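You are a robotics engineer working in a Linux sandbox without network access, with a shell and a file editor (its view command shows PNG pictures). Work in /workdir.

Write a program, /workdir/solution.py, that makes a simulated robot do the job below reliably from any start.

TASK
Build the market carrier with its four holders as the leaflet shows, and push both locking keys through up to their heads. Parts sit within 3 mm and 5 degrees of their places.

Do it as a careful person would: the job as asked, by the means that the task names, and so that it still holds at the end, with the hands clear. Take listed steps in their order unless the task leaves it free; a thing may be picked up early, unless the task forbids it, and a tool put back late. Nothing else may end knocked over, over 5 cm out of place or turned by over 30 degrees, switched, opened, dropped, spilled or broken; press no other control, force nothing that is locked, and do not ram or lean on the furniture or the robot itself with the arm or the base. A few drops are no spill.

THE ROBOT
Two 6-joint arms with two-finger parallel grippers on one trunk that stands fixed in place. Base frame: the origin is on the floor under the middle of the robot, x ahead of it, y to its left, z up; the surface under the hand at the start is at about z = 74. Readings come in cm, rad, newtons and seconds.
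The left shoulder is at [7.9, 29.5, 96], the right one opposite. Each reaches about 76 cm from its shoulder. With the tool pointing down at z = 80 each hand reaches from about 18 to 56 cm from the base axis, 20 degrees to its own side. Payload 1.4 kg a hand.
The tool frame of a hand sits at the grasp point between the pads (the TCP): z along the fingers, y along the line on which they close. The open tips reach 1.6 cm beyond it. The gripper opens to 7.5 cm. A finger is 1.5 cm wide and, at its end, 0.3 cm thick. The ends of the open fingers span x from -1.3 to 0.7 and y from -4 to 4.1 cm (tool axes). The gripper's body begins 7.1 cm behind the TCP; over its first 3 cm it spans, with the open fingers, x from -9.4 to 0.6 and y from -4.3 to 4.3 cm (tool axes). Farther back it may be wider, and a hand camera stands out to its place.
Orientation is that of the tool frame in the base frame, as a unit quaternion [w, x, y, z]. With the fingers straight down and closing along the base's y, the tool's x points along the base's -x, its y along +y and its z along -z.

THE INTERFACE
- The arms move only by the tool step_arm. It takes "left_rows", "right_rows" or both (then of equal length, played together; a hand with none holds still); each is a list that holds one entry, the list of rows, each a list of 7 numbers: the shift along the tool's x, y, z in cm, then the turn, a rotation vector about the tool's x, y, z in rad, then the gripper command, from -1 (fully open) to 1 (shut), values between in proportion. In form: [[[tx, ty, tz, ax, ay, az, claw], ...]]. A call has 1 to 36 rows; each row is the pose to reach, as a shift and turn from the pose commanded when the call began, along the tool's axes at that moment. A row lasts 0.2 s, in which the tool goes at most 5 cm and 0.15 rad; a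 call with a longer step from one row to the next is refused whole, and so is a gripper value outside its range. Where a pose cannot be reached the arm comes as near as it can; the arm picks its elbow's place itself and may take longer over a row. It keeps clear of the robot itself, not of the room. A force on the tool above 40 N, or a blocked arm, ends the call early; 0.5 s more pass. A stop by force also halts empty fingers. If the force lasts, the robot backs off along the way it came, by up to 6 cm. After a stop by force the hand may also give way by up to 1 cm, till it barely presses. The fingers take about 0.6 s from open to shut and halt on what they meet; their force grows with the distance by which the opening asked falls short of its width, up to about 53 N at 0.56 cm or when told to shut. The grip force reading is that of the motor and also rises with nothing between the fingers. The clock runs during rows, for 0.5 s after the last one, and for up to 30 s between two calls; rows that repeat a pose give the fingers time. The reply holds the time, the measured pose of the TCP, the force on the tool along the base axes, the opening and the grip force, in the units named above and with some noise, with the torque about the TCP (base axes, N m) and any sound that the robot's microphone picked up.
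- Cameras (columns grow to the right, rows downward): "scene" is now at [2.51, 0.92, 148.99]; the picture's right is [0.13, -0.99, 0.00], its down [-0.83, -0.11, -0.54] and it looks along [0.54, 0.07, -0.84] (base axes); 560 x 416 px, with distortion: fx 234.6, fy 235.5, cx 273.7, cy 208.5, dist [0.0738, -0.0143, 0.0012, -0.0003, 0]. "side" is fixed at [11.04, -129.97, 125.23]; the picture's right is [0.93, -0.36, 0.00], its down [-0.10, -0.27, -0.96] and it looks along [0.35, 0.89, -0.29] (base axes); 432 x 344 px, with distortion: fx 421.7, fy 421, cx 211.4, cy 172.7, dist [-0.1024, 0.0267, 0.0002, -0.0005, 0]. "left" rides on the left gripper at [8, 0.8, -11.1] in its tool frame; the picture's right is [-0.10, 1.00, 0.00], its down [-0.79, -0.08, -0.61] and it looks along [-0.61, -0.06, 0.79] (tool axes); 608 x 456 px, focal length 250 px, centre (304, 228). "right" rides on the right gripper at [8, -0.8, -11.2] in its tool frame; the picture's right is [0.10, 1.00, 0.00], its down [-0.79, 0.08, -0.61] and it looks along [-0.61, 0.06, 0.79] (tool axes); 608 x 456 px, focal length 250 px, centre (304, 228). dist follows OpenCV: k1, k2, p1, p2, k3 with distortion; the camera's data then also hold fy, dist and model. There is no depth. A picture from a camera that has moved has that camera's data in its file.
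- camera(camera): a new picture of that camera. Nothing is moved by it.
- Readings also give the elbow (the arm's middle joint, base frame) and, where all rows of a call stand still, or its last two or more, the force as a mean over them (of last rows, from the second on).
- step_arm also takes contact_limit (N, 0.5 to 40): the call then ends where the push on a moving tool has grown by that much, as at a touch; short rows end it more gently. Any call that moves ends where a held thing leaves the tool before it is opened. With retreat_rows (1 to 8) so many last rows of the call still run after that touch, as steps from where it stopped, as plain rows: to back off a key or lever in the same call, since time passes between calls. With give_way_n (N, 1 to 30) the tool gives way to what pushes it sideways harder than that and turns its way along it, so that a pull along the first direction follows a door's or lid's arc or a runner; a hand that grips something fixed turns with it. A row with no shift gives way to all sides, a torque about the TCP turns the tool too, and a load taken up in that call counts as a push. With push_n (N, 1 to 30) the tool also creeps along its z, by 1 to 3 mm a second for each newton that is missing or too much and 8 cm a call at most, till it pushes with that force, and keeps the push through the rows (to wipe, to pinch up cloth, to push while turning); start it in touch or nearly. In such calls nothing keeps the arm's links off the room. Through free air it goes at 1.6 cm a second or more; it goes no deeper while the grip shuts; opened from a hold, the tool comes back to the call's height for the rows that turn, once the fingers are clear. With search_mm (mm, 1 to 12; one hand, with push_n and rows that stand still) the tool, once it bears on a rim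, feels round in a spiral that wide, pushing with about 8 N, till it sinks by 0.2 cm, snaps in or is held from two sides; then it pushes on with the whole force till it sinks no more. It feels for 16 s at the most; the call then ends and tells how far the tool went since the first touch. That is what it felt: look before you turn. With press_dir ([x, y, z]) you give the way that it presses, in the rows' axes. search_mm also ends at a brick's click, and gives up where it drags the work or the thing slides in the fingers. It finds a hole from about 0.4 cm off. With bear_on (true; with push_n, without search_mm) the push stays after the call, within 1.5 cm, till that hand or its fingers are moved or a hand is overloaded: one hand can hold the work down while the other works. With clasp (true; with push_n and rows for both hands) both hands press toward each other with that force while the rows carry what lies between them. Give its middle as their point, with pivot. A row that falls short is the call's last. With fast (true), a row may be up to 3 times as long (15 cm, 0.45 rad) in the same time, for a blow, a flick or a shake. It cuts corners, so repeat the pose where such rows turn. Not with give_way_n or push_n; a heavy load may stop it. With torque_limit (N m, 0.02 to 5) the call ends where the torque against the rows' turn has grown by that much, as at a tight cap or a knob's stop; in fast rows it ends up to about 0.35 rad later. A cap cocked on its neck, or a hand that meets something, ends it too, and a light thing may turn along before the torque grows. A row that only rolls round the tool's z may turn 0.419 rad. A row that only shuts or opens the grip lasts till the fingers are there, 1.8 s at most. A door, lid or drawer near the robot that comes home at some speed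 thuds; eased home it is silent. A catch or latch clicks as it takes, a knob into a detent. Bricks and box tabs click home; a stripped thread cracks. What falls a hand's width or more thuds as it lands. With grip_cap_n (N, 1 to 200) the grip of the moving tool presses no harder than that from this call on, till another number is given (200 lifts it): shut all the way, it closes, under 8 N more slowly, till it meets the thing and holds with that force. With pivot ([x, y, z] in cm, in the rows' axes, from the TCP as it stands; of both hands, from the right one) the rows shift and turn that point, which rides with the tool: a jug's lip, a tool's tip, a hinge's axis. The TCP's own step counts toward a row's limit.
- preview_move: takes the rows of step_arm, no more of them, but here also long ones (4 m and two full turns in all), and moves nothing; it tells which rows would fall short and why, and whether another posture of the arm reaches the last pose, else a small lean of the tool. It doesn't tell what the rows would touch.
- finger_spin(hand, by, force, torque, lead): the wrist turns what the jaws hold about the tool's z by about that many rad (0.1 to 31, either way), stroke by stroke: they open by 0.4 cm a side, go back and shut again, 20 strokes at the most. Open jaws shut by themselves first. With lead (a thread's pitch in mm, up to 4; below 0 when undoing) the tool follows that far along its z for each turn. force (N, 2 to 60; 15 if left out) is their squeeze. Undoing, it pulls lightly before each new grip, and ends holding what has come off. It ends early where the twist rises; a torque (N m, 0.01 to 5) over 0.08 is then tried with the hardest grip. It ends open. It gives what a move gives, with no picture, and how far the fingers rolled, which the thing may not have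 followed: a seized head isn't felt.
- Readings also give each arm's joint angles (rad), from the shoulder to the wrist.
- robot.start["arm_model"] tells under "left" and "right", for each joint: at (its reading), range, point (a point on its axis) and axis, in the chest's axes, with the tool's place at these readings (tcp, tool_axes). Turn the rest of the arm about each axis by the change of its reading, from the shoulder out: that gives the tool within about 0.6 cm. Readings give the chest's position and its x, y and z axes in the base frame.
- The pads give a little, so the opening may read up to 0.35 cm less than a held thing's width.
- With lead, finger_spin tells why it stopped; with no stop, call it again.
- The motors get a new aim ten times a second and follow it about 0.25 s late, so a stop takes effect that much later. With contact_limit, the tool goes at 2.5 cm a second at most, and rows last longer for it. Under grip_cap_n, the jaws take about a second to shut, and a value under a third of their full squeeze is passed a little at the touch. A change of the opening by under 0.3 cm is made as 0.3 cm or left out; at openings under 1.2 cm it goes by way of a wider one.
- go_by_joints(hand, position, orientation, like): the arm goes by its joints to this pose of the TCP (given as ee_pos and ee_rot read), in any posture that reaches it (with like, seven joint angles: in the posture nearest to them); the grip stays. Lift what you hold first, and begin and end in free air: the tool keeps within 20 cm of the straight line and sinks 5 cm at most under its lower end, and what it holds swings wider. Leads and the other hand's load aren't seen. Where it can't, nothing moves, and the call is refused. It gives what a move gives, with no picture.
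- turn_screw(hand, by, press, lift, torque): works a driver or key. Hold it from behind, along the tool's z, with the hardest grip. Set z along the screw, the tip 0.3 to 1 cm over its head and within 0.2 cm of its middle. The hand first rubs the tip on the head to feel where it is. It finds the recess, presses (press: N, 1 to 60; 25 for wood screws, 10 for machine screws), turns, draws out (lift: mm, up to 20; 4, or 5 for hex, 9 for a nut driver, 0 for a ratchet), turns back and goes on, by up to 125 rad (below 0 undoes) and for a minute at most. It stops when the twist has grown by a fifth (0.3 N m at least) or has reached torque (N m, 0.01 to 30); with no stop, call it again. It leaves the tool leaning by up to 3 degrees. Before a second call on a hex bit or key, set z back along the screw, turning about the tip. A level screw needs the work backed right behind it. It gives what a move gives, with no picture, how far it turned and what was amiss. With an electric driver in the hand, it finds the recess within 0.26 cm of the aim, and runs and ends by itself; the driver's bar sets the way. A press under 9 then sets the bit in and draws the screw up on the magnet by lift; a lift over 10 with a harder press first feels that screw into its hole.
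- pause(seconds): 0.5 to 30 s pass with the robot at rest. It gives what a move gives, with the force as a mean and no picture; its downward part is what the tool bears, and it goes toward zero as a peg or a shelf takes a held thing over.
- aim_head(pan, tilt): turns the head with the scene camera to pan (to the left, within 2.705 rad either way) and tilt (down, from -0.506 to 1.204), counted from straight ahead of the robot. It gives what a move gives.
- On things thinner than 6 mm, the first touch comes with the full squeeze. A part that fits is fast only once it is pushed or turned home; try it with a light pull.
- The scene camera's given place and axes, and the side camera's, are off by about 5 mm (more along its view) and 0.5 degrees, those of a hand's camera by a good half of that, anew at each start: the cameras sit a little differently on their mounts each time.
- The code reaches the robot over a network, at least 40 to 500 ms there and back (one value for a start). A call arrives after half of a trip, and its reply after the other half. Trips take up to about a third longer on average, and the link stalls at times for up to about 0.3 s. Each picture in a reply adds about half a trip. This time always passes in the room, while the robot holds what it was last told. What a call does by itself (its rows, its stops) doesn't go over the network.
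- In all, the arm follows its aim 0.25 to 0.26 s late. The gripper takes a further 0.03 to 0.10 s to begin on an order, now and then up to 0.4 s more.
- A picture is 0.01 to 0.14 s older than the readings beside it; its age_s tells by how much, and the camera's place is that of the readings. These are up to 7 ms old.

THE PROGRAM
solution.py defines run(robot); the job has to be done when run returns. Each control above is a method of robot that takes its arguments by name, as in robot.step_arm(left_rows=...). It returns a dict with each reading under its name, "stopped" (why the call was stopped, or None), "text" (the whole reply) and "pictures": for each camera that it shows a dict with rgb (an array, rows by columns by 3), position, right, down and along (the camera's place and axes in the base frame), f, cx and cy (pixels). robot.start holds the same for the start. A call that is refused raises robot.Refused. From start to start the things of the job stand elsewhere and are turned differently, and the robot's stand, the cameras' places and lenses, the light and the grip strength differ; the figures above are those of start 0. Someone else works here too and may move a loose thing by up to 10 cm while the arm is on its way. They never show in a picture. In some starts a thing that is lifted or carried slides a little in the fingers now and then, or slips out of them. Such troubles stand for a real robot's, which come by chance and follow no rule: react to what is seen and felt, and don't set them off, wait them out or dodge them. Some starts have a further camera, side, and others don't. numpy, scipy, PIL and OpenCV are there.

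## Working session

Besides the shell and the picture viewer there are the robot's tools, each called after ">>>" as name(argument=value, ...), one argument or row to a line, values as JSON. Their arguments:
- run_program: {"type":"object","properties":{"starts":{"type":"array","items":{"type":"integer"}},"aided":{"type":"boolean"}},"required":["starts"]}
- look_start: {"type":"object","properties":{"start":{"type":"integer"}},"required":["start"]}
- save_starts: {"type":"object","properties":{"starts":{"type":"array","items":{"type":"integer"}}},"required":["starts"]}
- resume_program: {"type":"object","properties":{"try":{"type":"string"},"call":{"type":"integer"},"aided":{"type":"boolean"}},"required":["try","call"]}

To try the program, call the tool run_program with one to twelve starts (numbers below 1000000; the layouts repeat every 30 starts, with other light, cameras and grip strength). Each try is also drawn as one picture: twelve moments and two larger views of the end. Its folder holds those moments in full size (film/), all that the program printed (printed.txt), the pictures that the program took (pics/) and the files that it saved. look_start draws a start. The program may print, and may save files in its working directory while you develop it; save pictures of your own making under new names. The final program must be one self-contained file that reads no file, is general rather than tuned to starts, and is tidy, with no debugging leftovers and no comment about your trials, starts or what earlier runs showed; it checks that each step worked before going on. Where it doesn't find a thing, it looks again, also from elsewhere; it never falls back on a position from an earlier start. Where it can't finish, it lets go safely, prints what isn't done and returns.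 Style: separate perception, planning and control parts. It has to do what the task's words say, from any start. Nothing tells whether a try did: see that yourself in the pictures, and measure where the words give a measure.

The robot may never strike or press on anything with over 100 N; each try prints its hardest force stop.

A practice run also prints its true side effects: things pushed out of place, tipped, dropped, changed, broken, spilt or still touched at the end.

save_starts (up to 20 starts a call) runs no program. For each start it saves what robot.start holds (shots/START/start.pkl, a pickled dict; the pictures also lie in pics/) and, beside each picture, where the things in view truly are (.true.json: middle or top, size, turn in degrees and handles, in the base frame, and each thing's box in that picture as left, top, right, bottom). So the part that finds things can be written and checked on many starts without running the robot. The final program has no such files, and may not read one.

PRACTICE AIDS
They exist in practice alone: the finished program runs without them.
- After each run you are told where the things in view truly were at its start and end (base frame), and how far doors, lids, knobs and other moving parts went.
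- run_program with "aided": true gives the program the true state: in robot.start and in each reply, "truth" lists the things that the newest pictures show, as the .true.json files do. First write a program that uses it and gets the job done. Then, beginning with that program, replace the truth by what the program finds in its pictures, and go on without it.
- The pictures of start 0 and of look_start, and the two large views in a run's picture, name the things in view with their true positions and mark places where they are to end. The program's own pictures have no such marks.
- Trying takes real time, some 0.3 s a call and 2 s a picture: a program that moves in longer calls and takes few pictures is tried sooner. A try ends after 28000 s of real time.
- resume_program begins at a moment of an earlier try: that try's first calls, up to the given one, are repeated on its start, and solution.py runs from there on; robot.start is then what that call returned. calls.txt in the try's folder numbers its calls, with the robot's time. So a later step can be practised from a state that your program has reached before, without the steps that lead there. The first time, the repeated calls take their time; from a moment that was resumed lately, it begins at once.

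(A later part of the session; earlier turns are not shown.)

```bash
cd /workdir && grep -n "" runs/044_start116/trace.txt | sed -n '95,175p' | cut -c1-150
```

```text
95:    o67r 50/63 fl 177/207 #190 [5.2 5.7 18.2|6.1 -6.1 0.4]  
96:    start #192 [3.4 3.5 18.7|5.9 -5.9 0.4]  
97:    o68l 98/105 fl 254/269 #194 [-0.3 -0.4 0.5|-0.3 0.0 -0.0]  
98:    o69r 54/61 fl 187/212 #195 [-0.3 -0.3 0.6|-0.3 0.0 -0.0]  
99:    worked True #195 [-0.3 -0.3 0.6|-0.3 0.0 -0.0]  F[ 2. -3.  3.]
100:    o70l 94/103 fl 290/309 #199 [-0.2 -0.2 0.2|0.1 -0.1 -0.0]  
101:    o71r 67/79 fl 208/233 #200 [-0.2 -0.1 0.1|0.1 -0.2 -0.0]  
102:  DONE seat block tries 1 short 0.00 [40.5, -2.3, 76.4] -94.0 0 [74.8, 78.0]
103:REACH #200 t366 holder [36.6 49.5 87.6] left c0.51 w0.7 [ 0.   3.5 13.2] z [ 0.5  0.5 -0.7]
104:    o72s 26/29 fl 133/155 #203
105:    o73l 113/151 fl - #205
106:    o74s - fl 131/155 #206
107:    o75l 147/172 fl - #208
108:    o76s 16/18 fl 129/155 #209
109:    at [-2.9 -0.2 -0.9|0.4 -0.4 -0.2]
110:    o77l 100/128 fl - #218
111:    held [5.5 0.1 4.2|-0.1 0.8 -0.6] gap 0.7
112:  SET [53.6 48.5 74. ] up1
113:    o78l 106/133 fl - #220
114:    o79s 39/43 fl 130/154 #221
115:    o80l 108/135 fl - #223
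116:    o81s 38/50 fl 132/155 #224
117:    lower [53.6 48.5 74. ]
118:    held [5.6 0.0 4.4|-0.1 0.7 -0.5] gap 0.7
119:    o82l 137/167 fl - #232
120:REACH #232 t415 seat block [34.5 41.8 77.3] left c2.05 w4.4 [0.  0.  2.4] z [ 0.  -0.3 -1. ]
121:    o83s 28/31 fl 131/156 #234
122:    o84l 79/87 fl - #236
123:    o85s 26/30 fl 131/156 #237
124:    o86l 79/102 fl - #239
125:    o87s 23/26 fl 131/156 #240
126:    at [-0.3 0.7 1.2|-0.2 -0.2 0.4]
127:    o88l 90/105 fl - #247
128:    held [1.1 -0.1 -1.3|0.1 0.5 -0.1] gap 4.33
129:  INSERT [5.6 5.  0.8] z [ 0.   0.3 -1. ]
130:    o89l 98/108 fl 259/277 #250 [35.1 -19.1 86.9|-7.7 6.8 27.2]  
131:    o90s 13/15 fl 102/125 #251 [35.1 -19.1 86.9|-7.7 6.8 27.2]  
132:    o91l 102/110 fl 325/353 #253 [-0.7 0.2 30.2|-0.1 0.1 0.1]  
133:    o92s - fl 74/89 #254 [-0.7 0.2 30.2|-0.1 0.1 0.1]  
134:    o93l 100/108 fl 330/364 #256 [-0.6 0.0 30.2|-0.0 0.1 0.1]  
135:    o94r 45/60 fl 171/201 #257 [-0.6 -0.1 30.3|-0.3 0.1 0.2]  
136:   try 1
137:    o95l 100/107 fl 336/377 #259 [5.6 4.7 16.4|6.3 -6.1 0.7]  
138:    o96r 31/44 fl 157/184 #260 [5.6 4.7 16.5|6.3 -6.2 0.6]  
139:    start #261 [3.5 4.7 17.4|6.7 -5.7 0.4]  
140:    o97l 104/110 fl 319/363 #263 [0.1 -0.1 0.3|-0.1 0.0 -0.4]  
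141:    o98r 36/44 fl 128/158 #264 [0.1 -0.2 0.5|-0.2 0.0 -0.3]  
142:    worked True #264 [0.1 -0.2 0.5|-0.2 0.0 -0.3]  F[ 6. -5.  2.]
143:    o99l 90/100 fl 369/402 #268 [0.1 -0.0 0.0|0.0 -0.0 -0.2]  
144:    o100r 45/53 fl 138/167 #269 [0.1 0.0 0.1|-0.0 -0.0 -0.2]  
145:  DONE seat block tries 1 short 0.00
146:REACH #269 t471 long divider [ 40.2 -18.2  79.1] right c1.55 w0.8 [-1.6  0.   3.7] z [ 0.7 -0.  -0.7]
147:    o101s 26/28 fl 121/143 #272
148:    o102r 60/67 fl 142/175 #274
149:    o103s 16/18 fl 120/143 #275
150:    o104r 64/79 fl 165/199 #277
151:    o105s - fl 122/143 #278
152:    at [1.4 -0.9 0.0|0.1 0.4 -0.3]
153:    o106r 41/56 fl 142/173 #283
154:    held [-0.8 -0.2 0.4|0.9 0.2 -0.6] gap 0.66
155:  INSERT [ 0.  -9.4  1. ] z [ 0.1  0.7 -0.7]
156:    o107r 41/55 fl 248/267 #285 [-13.7 1.8 67.4|2.0 -1.0 -10.3]  
157:    o108s 35/41 fl 119/144 #286 [-20.7 2.9 62.8|2.0 4.0 -10.4]  
158:    o109r 41/52 fl 183/210 #288 [1.2 0.5 45.1|0.5 -0.6 0.5]  
159:    o110s 31/34 fl 118/144 #289 [1.1 0.4 45.3|0.5 -0.7 0.5]  
160:    o111r 39/54 fl 186/211 #291 [1.3 0.6 45.4|0.6 -1.2 0.5]  
161:    o112l 97/124 fl 250/260 #292 [0.9 0.5 44.5|0.3 -0.4 0.6]  
162:   try 1
163:    o113r 39/52 fl 134/155 #294 [-3.9 -2.0 17.4|-11.7 3.5 0.5]  
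164:    o114l 98/131 fl 204/213 #295 [-3.5 -2.0 17.4|-11.8 3.2 0.6]  
165:    start #300 [-4.0 -2.5 18.9|-12.1 3.1 0.3]  
166:    o115r 38/49 fl 81/92 #302 [1.7 1.0 1.1|0.3 -0.5 0.0]  
167:    o116l 73/80 fl 151/157 #303 [1.2 1.0 0.5|0.3 -0.1 0.1]  
168:    worked True #303 [1.2 1.0 0.5|0.3 -0.1 0.1]  F[-7. -2.  6.]
169:    o117r 69/84 fl 171/199 #307 [-0.0 -0.1 0.0|-0.3 -0.1 0.2]  
170:    o118l 93/101 fl 170/177 #308 [0.3 -0.2 0.1|-0.3 -0.1 0.1]  
171:  DONE long divider tries 1 short 0.00 [55.3, 2.3, 77.4] 86.0 0 [75.0, 79.8]
172:REACH #308 t535 long divider [ 40.  -22.5  79.3] right c0.76 w0.8 [-1.6  0.   3.7] z [ 0.5 -0.  -0.9]
173:    o119s 31/33 fl 107/133 #311
174:    o120r 81/90 fl 141/174 #313
175:    o121s 31/33 fl 108/132 #314
```

```bash
cd /workdir && cat src/g1_handling.py
```

```text
# ======================================================================================
# The job: taking parts and setting them down
# ======================================================================================

IN_HAND = np.array([0.15, 0.03, 0.15, 0.02, 0.03, 0.02])
STAND_OFF = 12.0


class Handler(Explorer):
    """Handles one thing at a time; hold tells how, for as long as it is in a hand."""

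    hold = None

    def tool_for(self, thing, T):
        return T @ inverse(thing.local)

    def fingers_hold(self, hold):
        """Whether the fingers are as far apart as the thing is wide; if not at once, then when they have come to rest."""
        def as_wide():
            return abs(self.arms[hold.hand].gap - hold.width + 0.13) < 0.45

        if not as_wide():
            self.rig.note(self.rig.robot.pause(seconds=1.5))
        return as_wide()

    def watch(self, hold, *others):
        """Look at a held thing, which may have slid in the fingers; with these other cameras too.

        Losing sight of it is a mishap only once, so that it can still be put down.
        """
        thing = hold.thing
        for spreads in (SLIP, 25 * SLIP):
            if not self.fingers_hold(hold):
                raise Trouble(f"the {thing.name} has left the fingers")
            self.scene.loosen(thing, spreads, self.scene.pads(hold.hand))
            pictures = [self.look(camera) for camera in (hold.hand, *others)]
            if hold.unseen or any(thing in p.fits for p in pictures) or not any(thing in p.misses for p in pictures):
                return pictures
        hold.unseen = True
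        raise Trouble(f"the {thing.name} can't be seen in the fingers")

    def gripping(self, hold):
        """The tool's pose for a hold. A part that leans in the rack is set upright, so that it doesn't jam in its slot."""
        T = self.scene.pose(hold.thing)
        return hold.tool(turn(2, np.arctan2(T[1, 0], T[0, 0]), T[:3, 3]) if hold.thing.parent is self.stock.rack else T)

    def come_up(self, hold, short):
        """Take the open hand to where it comes at the thing from, or till so short of that."""
        arm = self.arms[hold.hand]
        arm.opening = hold.gap
        self.go(hold.hand, arm.model.solve(hold.coming @ self.gripping(hold)), short)

    def close_in(self, hold):
        arm = self.arms[hold.hand]
        for away, rounds in ((hold.coming, 3), (EYE, 2)):
            target = away @ self.gripping(hold)
            arm.glide(target)
            arm.settle(target, apply(target, PAD_MIDDLE), 0.16, rounds=rounds, plumb=0.8)

    def hold_to_plan(self, thing, T, *pictures):
        """Break off if the pictures show things elsewhere, or this one otherwise than at T."""
        if self.heed(*pictures) or separation(T, self.scene.pose(thing))[1] > 1:
            raise Trouble("a thing was not where it had been")

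    def reach(self, hold):
        """Bring the open hand round the thing by sight."""
        thing, hand, planned = hold.thing, hold.hand, self.scene.pose(hold.thing)
        self.park_both()
        self.hold_to_plan(thing, planned, self.look("scene"))
        for short in (STAND_OFF, 0.0):
            self.come_up(hold, short)
            if thing.parent is None:
                self.scene.loosen(thing, lying(0.2, 0.2 / thing.shape.radius))
            pictures = self.look(hand), self.look("scene")
            self.hold_to_plan(thing, planned, *pictures)
            if thing in pictures[0].misses and (thing.missed or not short):
                self.find_again(thing)
                raise Trouble(f"the {thing.name} was not where it had been")
        self.close_in(hold)

    def draw_off(self, hold, gap, way=None):
        """Open the fingers and take them clear of the thing."""
        arm = self.arms[hold.hand]
        arm.set_opening(gap)
        arm.glide((hold.coming if way is None else way) @ arm.tool())

    def grip(self, hold):
        self.reach(hold)
        self.arms[hold.hand].set_opening(0)
        if not self.fingers_hold(hold):
            self.draw_off(hold, hold.gap)
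            self.scene.loosen(hold.thing, lying(0.5, 0.5 / hold.thing.shape.radius))
            raise Trouble(f"the fingers missed the {hold.thing.name}")

    def pick(self, hold, lift=LIFT):
        thing, arm, base = hold.thing, self.arms[hold.hand], hold.thing.parent
        self.grip(hold)
        self.scene.put(thing, hold.hand, arm.tool() @ inverse(hold.grasp), IN_HAND, self.scene.pads(hold.hand))
        self.hold = hold
        if thing.shape is KEY and base is self.floor:
            arm.glide(self.tool_for(thing, self.scene.pose(thing) @ shift(-3)), step=0.3)
        start = arm.tool()
        arm.glide(shift(z=lift) @ start)
        if base is not None and arm.tool()[2, 3] < start[2, 3] + lift - 0.7:
            arm.glide(start, step=0.3)
            self.let_go(hold, base, self.scene.pose(thing), IN_RACK)
            raise Trouble(f"the {thing.name} jams in the {base.name}")
        self.watch(hold)

    def carry(self, hold, target):
        """Bring the held thing to the pose that target() gives. Returns False where it had to look for something instead."""
        for short in (STAND_OFF, 0.0):
            self.go(hold.hand, self.arms[hold.hand].model.solve(self.tool_for(hold.thing, target())), short)
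            if self.heed(*self.watch(hold, "scene")):
                self.park(OTHER[hold.hand])
                return False
        return True

    def pass_on(self, first, T, second):
        """Bring the held thing to the pose T, and let the other hand take it over."""
        thing, arm = first.thing, self.arms[second.hand]
        if not self.carry(first, lambda: T):
            raise Trouble("a thing was not where it had been")
        for short in (STAND_OFF, 0.0):
            self.come_up(second, short)
            self.watch(first, second.hand)
        self.close_in(second)
        arm.set_opening(0)
        gap = opening(first.width, 2 * TAKING_PLAY)
        way = self.planner.retreat(first.hand, thing, self.scene.pose(thing), inverse(thing.local), gap, 0.0, arm.q)
        if way is None or not self.fingers_hold(second):
            self.draw_off(second, second.gap)
            raise Trouble(f"the {thing.name} could not be passed on")
        self.scene.put(thing, second.hand, arm.tool() @ inverse(second.grasp), 2 * IN_HAND, self.scene.pads(second.hand))
        self.hold = second
        self.draw_off(first, gap, way)
        self.watch(second, first.hand)
        self.park(first.hand)

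    def let_go(self, hold, parent, T, spreads):
        """Leave the held thing, which stays at about T."""
        thing, gap = hold.thing, opening(hold.width, LEAVING_PLAY)
        way = self.planner.retreat(hold.hand, thing, self.scene.pose(thing), inverse(thing.local), gap)
        self.arms[hold.hand].relax()
        self.scene.put(thing, parent, T, spreads, T)
        self.hold = None
        self.draw_off(hold, gap, way)

    def set_down(self, hold, spot):
        if not self.carry(hold, lambda: shift(z=LIFT) @ spot):
            raise Trouble("a thing was not where it had been")
        self.lower(hold, spot)

    def skim(self, hold):
        """The grip through the window is weak, so a far holder is first taken nearer just over the table. Returns whether it was."""
        needed = hold.width == WINDOW_PINCH and self.gripping(hold)[0, 3] > 58
        spot = self.planner.nearer(hold) if needed else None
        if spot is not None:
            self.pick(hold, 0.5)
            self.lower(hold, spot)
        return spot is not None

    def lower(self, hold, spot):
        """Take the held thing straight to a spot on the table, and leave it there."""
        thing, arm = hold.thing, self.arms[hold.hand]
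        above = self.tool_for(thing, shift(z=0.5) @ spot)
        arm.glide(above)
        arm.settle(above, spot[:3, 3], 0.1, thing.shape.radius, 3)
        arm.glide(shift(z=-0.7) @ above, step=0.3)
        self.let_go(hold, None, spot, np.full(6, 0.02) + lying(0.2, 0.03))
        if thing in self.look(hold.hand).misses:
            self.find_again(thing)

    def push(self, hold, way):
        """Shift the hand, and the thing with it over the table."""
        arm = self.arms[hold.hand]
        tools = lines([arm.tool(), way @ arm.tool()], 0.4)
        friction = 0.5 * hold.thing.shape.weight
        arm.bear(tools, tools[:, :3, 3], np.outer(np.minimum(np.arange(len(tools)), friction), unit(way[:3, 3])))

    def shove(self, hold, way):
        """Shove a thing along the way with the shut fingers, and see where it has got to."""
        arm = self.arms[hold.hand]
        self.reach(hold)
        self.push(hold, shift(*way))
        arm.glide(*(away @ shift(*-0.5 * unit(way)) @ arm.tool() for away in (EYE, hold.coming)), step=0.3)
        self.find_again(hold.thing)

    def slide_floor(self, goal):
        """Pinch the floor between a socket and its edge, and draw it over the table."""
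        floor, here = self.floor, self.scene.pose(self.floor)
        costs = {hand: self.planner.rate(hand, floor, blend(here, goal, np.linspace(0, 1, 4)), TAKING_PLAY)[None] for hand in SIDE}
        hold = self.planner.hold(floor, costs, [goal])
        if hold is None:
            raise Trouble("no way to draw the carrier floor nearer")
        self.grip(hold)
        arm = self.arms[hold.hand]
        start = arm.tool()
        try:
            self.push(hold, goal @ inverse(here))
        finally:
            arm.relax()
            self.scene.put(floor, None, FLOOR.at_rest(arm.tool() @ inverse(start) @ self.scene.pose(floor)), lying(0.3, 0.03))
            self.draw_off(hold, hold.gap)
        if floor not in self.look(hold.hand).fits:
            self.find_again(floor)
```

```bash
cd /workdir && grep -n "" runs/044_start116/trace.txt | sed -n '176,330p' | cut -c1-130
```

```text
176:    o122r 90/109 fl 139/171 #316
177:    o123s 11/13 fl 109/133 #317
178:    at [1.1 1.1 0.2|0.9 -0.3 -0.5]
179:    o124r 60/85 fl 138/173 #322
180:    held [-0.6 0.1 0.4|-0.6 0.1 0.4] gap 0.66
181:  INSERT [ 0. -0.  1.] z [ 0.   0.5 -0.9]
182:    o125r 66/84 fl 291/323 #324 [-56.6 -11.2 66.8|1.0 2.7 -18.8]  
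183:    o126s 35/46 fl 91/114 #325 [-57.2 -11.0 67.2|1.1 2.8 -18.8]  
184:    o127r 67/85 fl 227/243 #327 [-1.6 -0.0 45.1|0.3 0.1 -0.3]  
185:    o128s 28/36 fl 91/117 #328 [-1.9 -0.1 45.4|0.3 0.2 -0.3]  
186:    o129r 66/85 fl 225/243 #330 [-1.5 -0.0 45.7|0.3 0.2 -0.1]  
187:    o130l 90/103 fl 138/157 #331 [-2.1 -0.1 46.2|0.4 0.4 -0.0]  
188:   try 1
189:    o131r 58/84 fl 170/195 #333 [2.6 5.3 17.4|11.9 -3.0 0.5]  
190:    o132l 56/60 fl 126/145 #334 [2.5 5.2 17.6|11.9 -3.0 0.5]  
191:    start #338 [3.5 4.2 19.0|11.9 -2.9 0.6]  
192:    o133r 39/56 fl 124/145 !blo #340 [-0.2 0.4 0.1|0.0 -0.3 -0.1]  
193:    o134l 43/50 fl 120/134 #341 [-0.4 0.4 0.1|0.0 -0.1 -0.0]  
194:    worked True #341 [-0.4 0.4 0.1|0.0 -0.1 -0.0]  F[4. 1. 3.]
195:    o135r 95/111 fl 211/253 !blo #345 [-0.0 -0.5 -0.0|-0.4 -0.1 -0.1]  
196:    o136l 70/76 fl 117/133 #346 [-0.2 -0.5 0.1|-0.4 -0.0 -0.1]  
197:  DONE long divider tries 1 short 0.00 [45.9, 2.9, 77.4] 86.0 0 [75.0, 79.8]
198:REACH #346 t596 long divider [ 42.9 -26.9  79.2] right c0.71 w0.8 [1.6 0.  3.7] z [ 0.5 -0.  -0.9]
199:    o137s 32/36 fl 99/130 #349
200:    o138r 74/82 fl 97/120 #351
201:    o139s 30/36 fl 101/130 #352
202:    o140r 63/83 fl 108/125 #354
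203:    o141s 17/18 fl 98/130 #355
204:    at [1.3 0.8 -0.3|-0.1 0.1 -0.3]
205:    o142r 61/75 fl 106/125 #360
206:    held [-0.8 -0.2 0.1|2.1 -0.4 -1.1] gap 0.66
207:  INSERT [0.  9.4 1. ] z [ 0.   0.5 -0.9]
208:    o143r 65/73 fl 153/181 !blo #362 [-56.6 -36.1 101.3|2.7 0.7 -17.9]  
209:    o144s 34/40 fl 76/96 #363 [-59.7 -35.2 102.4|2.9 1.5 -17.8]  
210:    o145r 62/75 fl 96/110 !blo #365 [0.6 -1.1 46.3|-0.1 -0.4 -0.2]  
211:    o146s 26/34 fl 60/81 #366 [0.3 -1.1 46.4|-0.1 -0.1 -0.1]  
212:    o147r 62/75 fl 93/109 !blo #368 [0.7 -1.2 46.3|-0.1 -0.4 -0.1]  
213:    o148l 94/120 fl 183/232 !blo #369 [0.5 -1.3 46.6|-0.0 -0.0 -0.1]  
214:   try 1
215:    o149r 61/74 fl 77/87 !blo #371 [1.8 3.5 16.9|11.6 -3.3 0.4]  
216:    o150l 81/106 fl 176/240 #372 [1.7 3.5 17.1|11.7 -3.3 0.3]  
217:    start #373 [3.9 4.0 21.2|11.9 -3.8 0.7]  
218:    o151r 64/75 fl 65/76 !blo #375 [0.2 -0.5 7.4|0.2 -0.8 -0.3]  
219:    o152l 72/85 fl 147/205 #376 [-0.1 -0.4 7.3|0.3 -0.3 -0.3]  
220:    worked False #376 [-0.1 -0.4 7.3|0.3 -0.3 -0.3]  F[ 2. -0.  6.]
221:    start #376 [-0.1 -0.4 7.3|0.3 -0.3 -0.3]  
222:    o153r 40/48 fl 66/77 !blo #379 [0.6 1.1 -0.7|0.1 -0.7 -0.1]  
223:    o154l 54/58 fl 128/171 #380 [0.1 1.1 -0.5|0.1 -0.2 -0.1]  
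224:    worked True #380 [0.1 1.1 -0.5|0.1 -0.2 -0.1]  F[-3. -4.  7.]
225:    o155r 77/91 fl 121/152 !blo #384 [-0.0 0.5 -0.0|0.5 -0.1 0.1]  
226:    o156l 86/94 fl 159/219 #385 [-0.1 0.5 -0.1|0.4 -0.2 0.0]  
227:  DONE long divider tries 1 short 0.00 [36.5, 3.6, 77.4] 86.0 0 [75.0, 79.8]
228:REACH #385 t664 cross divider [ 38.5 -30.8  78.6] right c1.08 w0.7 [2.6 0.  3. ] z [ 0.5 -0.  -0.9]
229:    o157s 28/34 fl 91/120 #388
230:    o158r 61/68 fl 106/121 #390
231:    o159s 30/34 fl 91/120 #391
232:    o160r 71/98 fl 109/121 #393
233:    o161s 16/20 fl 89/120 #394
234:    at [-0.6 -1.6 0.1|-0.2 -0.4 0.8]
235:    o162r 57/79 fl 104/113 #400
236:    held [-0.4 -0.1 0.5|0.3 0.4 -0.5] gap 0.66
237:  INSERT [0.  0.  1.8] z [ 0.5 -0.  -0.9]
238:    o163r 44/74 fl 152/170 !blo #402 [-38.2 45.4 115.1|-5.2 0.8 -1.6]  
239:    o164s - fl 83/110 #403 [-38.1 45.4 115.1|-5.2 0.8 -1.6]  
240:    o165r 55/76 fl 151/175 !blo #405 [-3.9 -0.8 60.0|-1.4 1.2 -0.5]  
241:    o166s - fl 59/72 #406 [-3.9 -0.8 60.0|-1.4 1.2 -0.5]  
242:    o167r 58/75 fl 157/181 !blo #408 [-4.3 -0.7 59.3|-1.3 1.1 -0.5]  
243:    o168l 105/128 fl 83/93 !blo #409 [1.3 -0.6 60.2|-1.4 -0.5 -0.3]  
244:   try 1
245:    o169r 55/76 fl 157/184 !blo #411 [-0.5 0.1 42.1|-0.2 0.2 0.1]  
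246:    o170l 105/134 fl 74/79 !blo #412 [-0.1 0.1 41.4|-0.1 -0.2 0.1]  
247:    start #416 [0.3 0.6 42.8|-0.2 -0.3 0.1]  
248:    o171r 39/53 fl 144/184 #418 [-1.1 0.0 0.5|-0.1 0.3 -0.2]  
249:    o172l 75/92 fl 79/82 !blo #419 [-0.5 0.1 0.7|-0.1 0.2 -0.2]  
250:    worked True #419 [-0.5 0.1 0.7|-0.1 0.2 -0.2]  F[1. 0. 6.]
251:    o173r 73/89 fl 202/254 #423 [-0.1 0.2 0.1|-0.1 -0.2 -0.0]  
252:    o174l 87/100 fl 86/92 !blo #424 [-0.1 0.3 0.3|-0.0 -0.0 -0.1]  
253:  DONE cross divider tries 1 short 0.00 [45.9, 2.9, 77.4] 86.0 0 [75.0, 79.8]
254:REACH #424 t723 holder [41.7 35.8 87.6] left c0.67 w0.7 [ 4.2 -0.7 13.2] z [ 0.7 -0.  -0.7]
255:    o175s 104/117 fl 85/118 #427
256:    o176l 157/190 fl 20/33 !blo #429
257:    o177s 100/115 fl 89/118 #430
258:    o178l 176/212 fl 76/99 !blo #432
259:    o179s 97/109 fl 87/118 #433
260:    at [-0.0 -0.2 1.2|-0.1 -0.3 0.5]
261:    o180l 146/177 fl 56/76 !blo #439
262:    held [2.1 -0.1 -0.5|-0.2 0.8 -0.1] gap 0.7
263:  INSERT [-5.6 -5.   1.8] z [ 0.7 -0.1 -0.7]
264:    o181l 145/173 fl - #441 [75.1 -13.9 114.6|0.1 -0.4 1.3]  
265:    o182s 44/58 fl 88/112 #442 [75.2 -13.8 114.5|0.1 -0.4 1.3]  
266:    o183l 147/173 fl - #444 [-4.8 -1.8 58.4|0.8 -0.4 -0.2]  
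267:    o184s 37/50 fl 86/107 #445 [-4.7 -1.7 58.3|0.8 -0.4 -0.2]  
268:  AIM #447 right [ 47. -14.  91.]
269:    o185l 152/177 fl - #448 [-4.6 -2.0 58.4|0.7 -0.4 -0.1]  
270:    o186r 170/209 fl 124/161 !blo #449 [-4.0 -1.7 58.7|0.8 -0.5 -0.2]  
271:   try 1
272:    o187l 150/175 fl 19/24 !blo #451 [1.8 2.7 24.7|0.5 -0.4 0.1]  
273:    o188r 201/252 fl 124/159 !blo #452 [2.0 2.7 24.8|0.6 -0.4 0.1]  
274:    start #453 [0.5 0.1 26.1|0.2 -0.1 0.3]  
275:    o189l 146/172 fl 26/34 !blo #455 [0.5 0.5 -0.1|-0.0 -0.0 -0.3]  
276:    o190r 199/241 fl 120/154 !blo #456 [0.8 0.8 -0.0|0.0 -0.0 -0.3]  
277:    worked True #456 [0.8 0.8 -0.0|0.0 -0.0 -0.3]  F[-2.  1.  5.]
278:    o191l 176/211 fl 27/35 !blo #460 [0.2 0.2 -0.3|-0.0 0.1 -0.1]  
279:    o192r 202/263 fl 120/154 !blo #461 [0.5 0.5 -0.3|0.0 0.1 -0.2]  
280:  DONE holder tries 1 short 0.00 [50.3, -3.0, 83.7] -5.0 0 [75.8, 91.6]
281:REACH #461 t781 holder [55.1 29.5 87.6] left c0.53 w0.7 [ 4.2 -0.7 13.2] z [ 0.7  0.  -0.7]
282:    o193s 75/90 fl 82/112 #464
283:    o194l 163/196 fl - #466
284:    o195s 74/87 fl 84/112 #467
285:    o196l 187/227 fl 22/39 !blo #469
286:    o197s 64/76 fl 83/112 #470
287:    at [1.3 -1.0 -0.1|-0.1 0.2 0.1]
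288:    o198l 148/177 fl 15/20 #478
289:    held [-1.0 0.1 -0.2|-0.3 -0.1 -0.2] gap 0.7
290:  INSERT [ 5.6 -5.   1.8] z [ 0.7 -0.1 -0.7]
291:    o199l 152/187 fl - #480 [108.5 -27.2 52.0|-0.1 -0.5 6.7]  
292:    o200s 56/69 fl 83/111 #481 [108.7 -27.1 52.0|-0.1 -0.5 6.7]  
293:    o201l 155/186 fl - #483 [5.8 -4.3 61.3|0.4 0.1 -0.3]  
294:    o202s 55/74 fl 75/103 #484 [5.8 -4.1 61.2|0.4 0.0 -0.3]  
295:    o203l 156/187 fl - #486 [5.6 -4.3 60.4|0.4 0.1 -0.2]  
296:    o204r 126/158 fl 129/151 !blo #487 [6.0 -3.7 60.4|0.5 0.0 -0.3]  
297:   try 1
298:    o205l 157/187 fl 14/20 #489 [2.2 2.4 26.6|0.5 -0.2 -0.0]  
299:    o206r 164/218 fl 128/148 #490 [2.3 2.7 26.8|0.5 -0.2 -0.1]  
300:    start #491 [0.8 -0.3 26.6|0.2 0.3 0.5]  
301:    o207l 153/187 fl MISS !flo #493 [0.7 0.0 -0.5|0.0 -0.1 -0.1]  
302:    o208r 156/202 fl 128/148 #494 [0.8 0.3 -0.3|-0.1 -0.0 -0.1]  
303:    worked True #494 [0.8 0.3 -0.3|-0.1 -0.0 -0.1]  F[-1.  0.  6.]
304:    o209l 182/215 fl 16/25 #498 [0.2 0.0 -0.3|0.1 0.0 -0.1]  
305:    o210r 171/226 fl 134/153 #499 [0.2 0.3 -0.2|-0.1 0.2 -0.1]  
306:  DONE holder tries 1 short 0.00
307:REACH #499 t837 holder [52.4 44.8 87.6] left c0.49 w0.7 [ 0.   3.5 13.2] z [ 0.7 -0.  -0.7]
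308:    o211s 81/98 fl 79/102 #502
309:    o212l 157/194 fl 26/39 #504
310:    o213s 68/83 fl 77/103 #505
311:    o214l 144/168 fl 25/40 #507
312:    o215s 56/63 fl 77/103 #508
313:    at [0.7 -1.2 0.5|0.2 0.3 0.0]
314:    o216l 104/127 fl 10/12 #513
315:    held [-0.8 -0.1 0.1|-0.1 -0.1 -0.3] gap 0.7
316:  INSERT [-5.6  5.   1.8] z [-0.  -0.7 -0.7]
317:    o217l 103/126 fl - #515 [-7.4 8.8 122.0|0.6 -0.1 0.4]  
318:    o218s 52/61 fl 74/88 #516 [-7.2 8.8 122.0|0.6 -0.1 0.4]  
319:    o219l 105/128 fl - #518 [-5.7 10.1 60.4|0.5 -0.3 0.1]  
320:    o220s 39/51 fl 67/84 #519 [-5.6 10.2 60.4|0.5 -0.3 0.1]  
321:    o221l 103/127 fl - #521 [-5.1 10.2 60.7|0.5 -0.6 0.1]  
322:    o222r 149/212 fl 117/142 #522 [-4.7 10.0 60.7|0.5 -0.7 0.2]  
323:   try 1
324:    o223l 104/127 fl 24/26 #524 [0.7 0.2 26.5|0.0 -0.1 0.1]  
325:    o224r 175/259 fl 119/143 #525 [1.5 0.1 26.7|0.0 -0.3 0.2]  
326:    start #526 [0.5 0.5 25.1|-0.1 -0.1 0.0]  
327:    o225l 101/125 fl 23/29 #528 [0.5 1.2 -0.4|0.0 0.3 -0.4]  
328:    o226r 176/239 fl 113/135 #529 [1.3 1.2 -0.3|0.0 0.0 -0.4]  
329:    worked True #529 [1.3 1.2 -0.3|0.0 0.0 -0.4]  F[-2.  2.  5.]
330:    o227l 134/168 fl 27/31 #533 [0.2 0.5 0.1|-0.4 0.4 -0.3]  
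```

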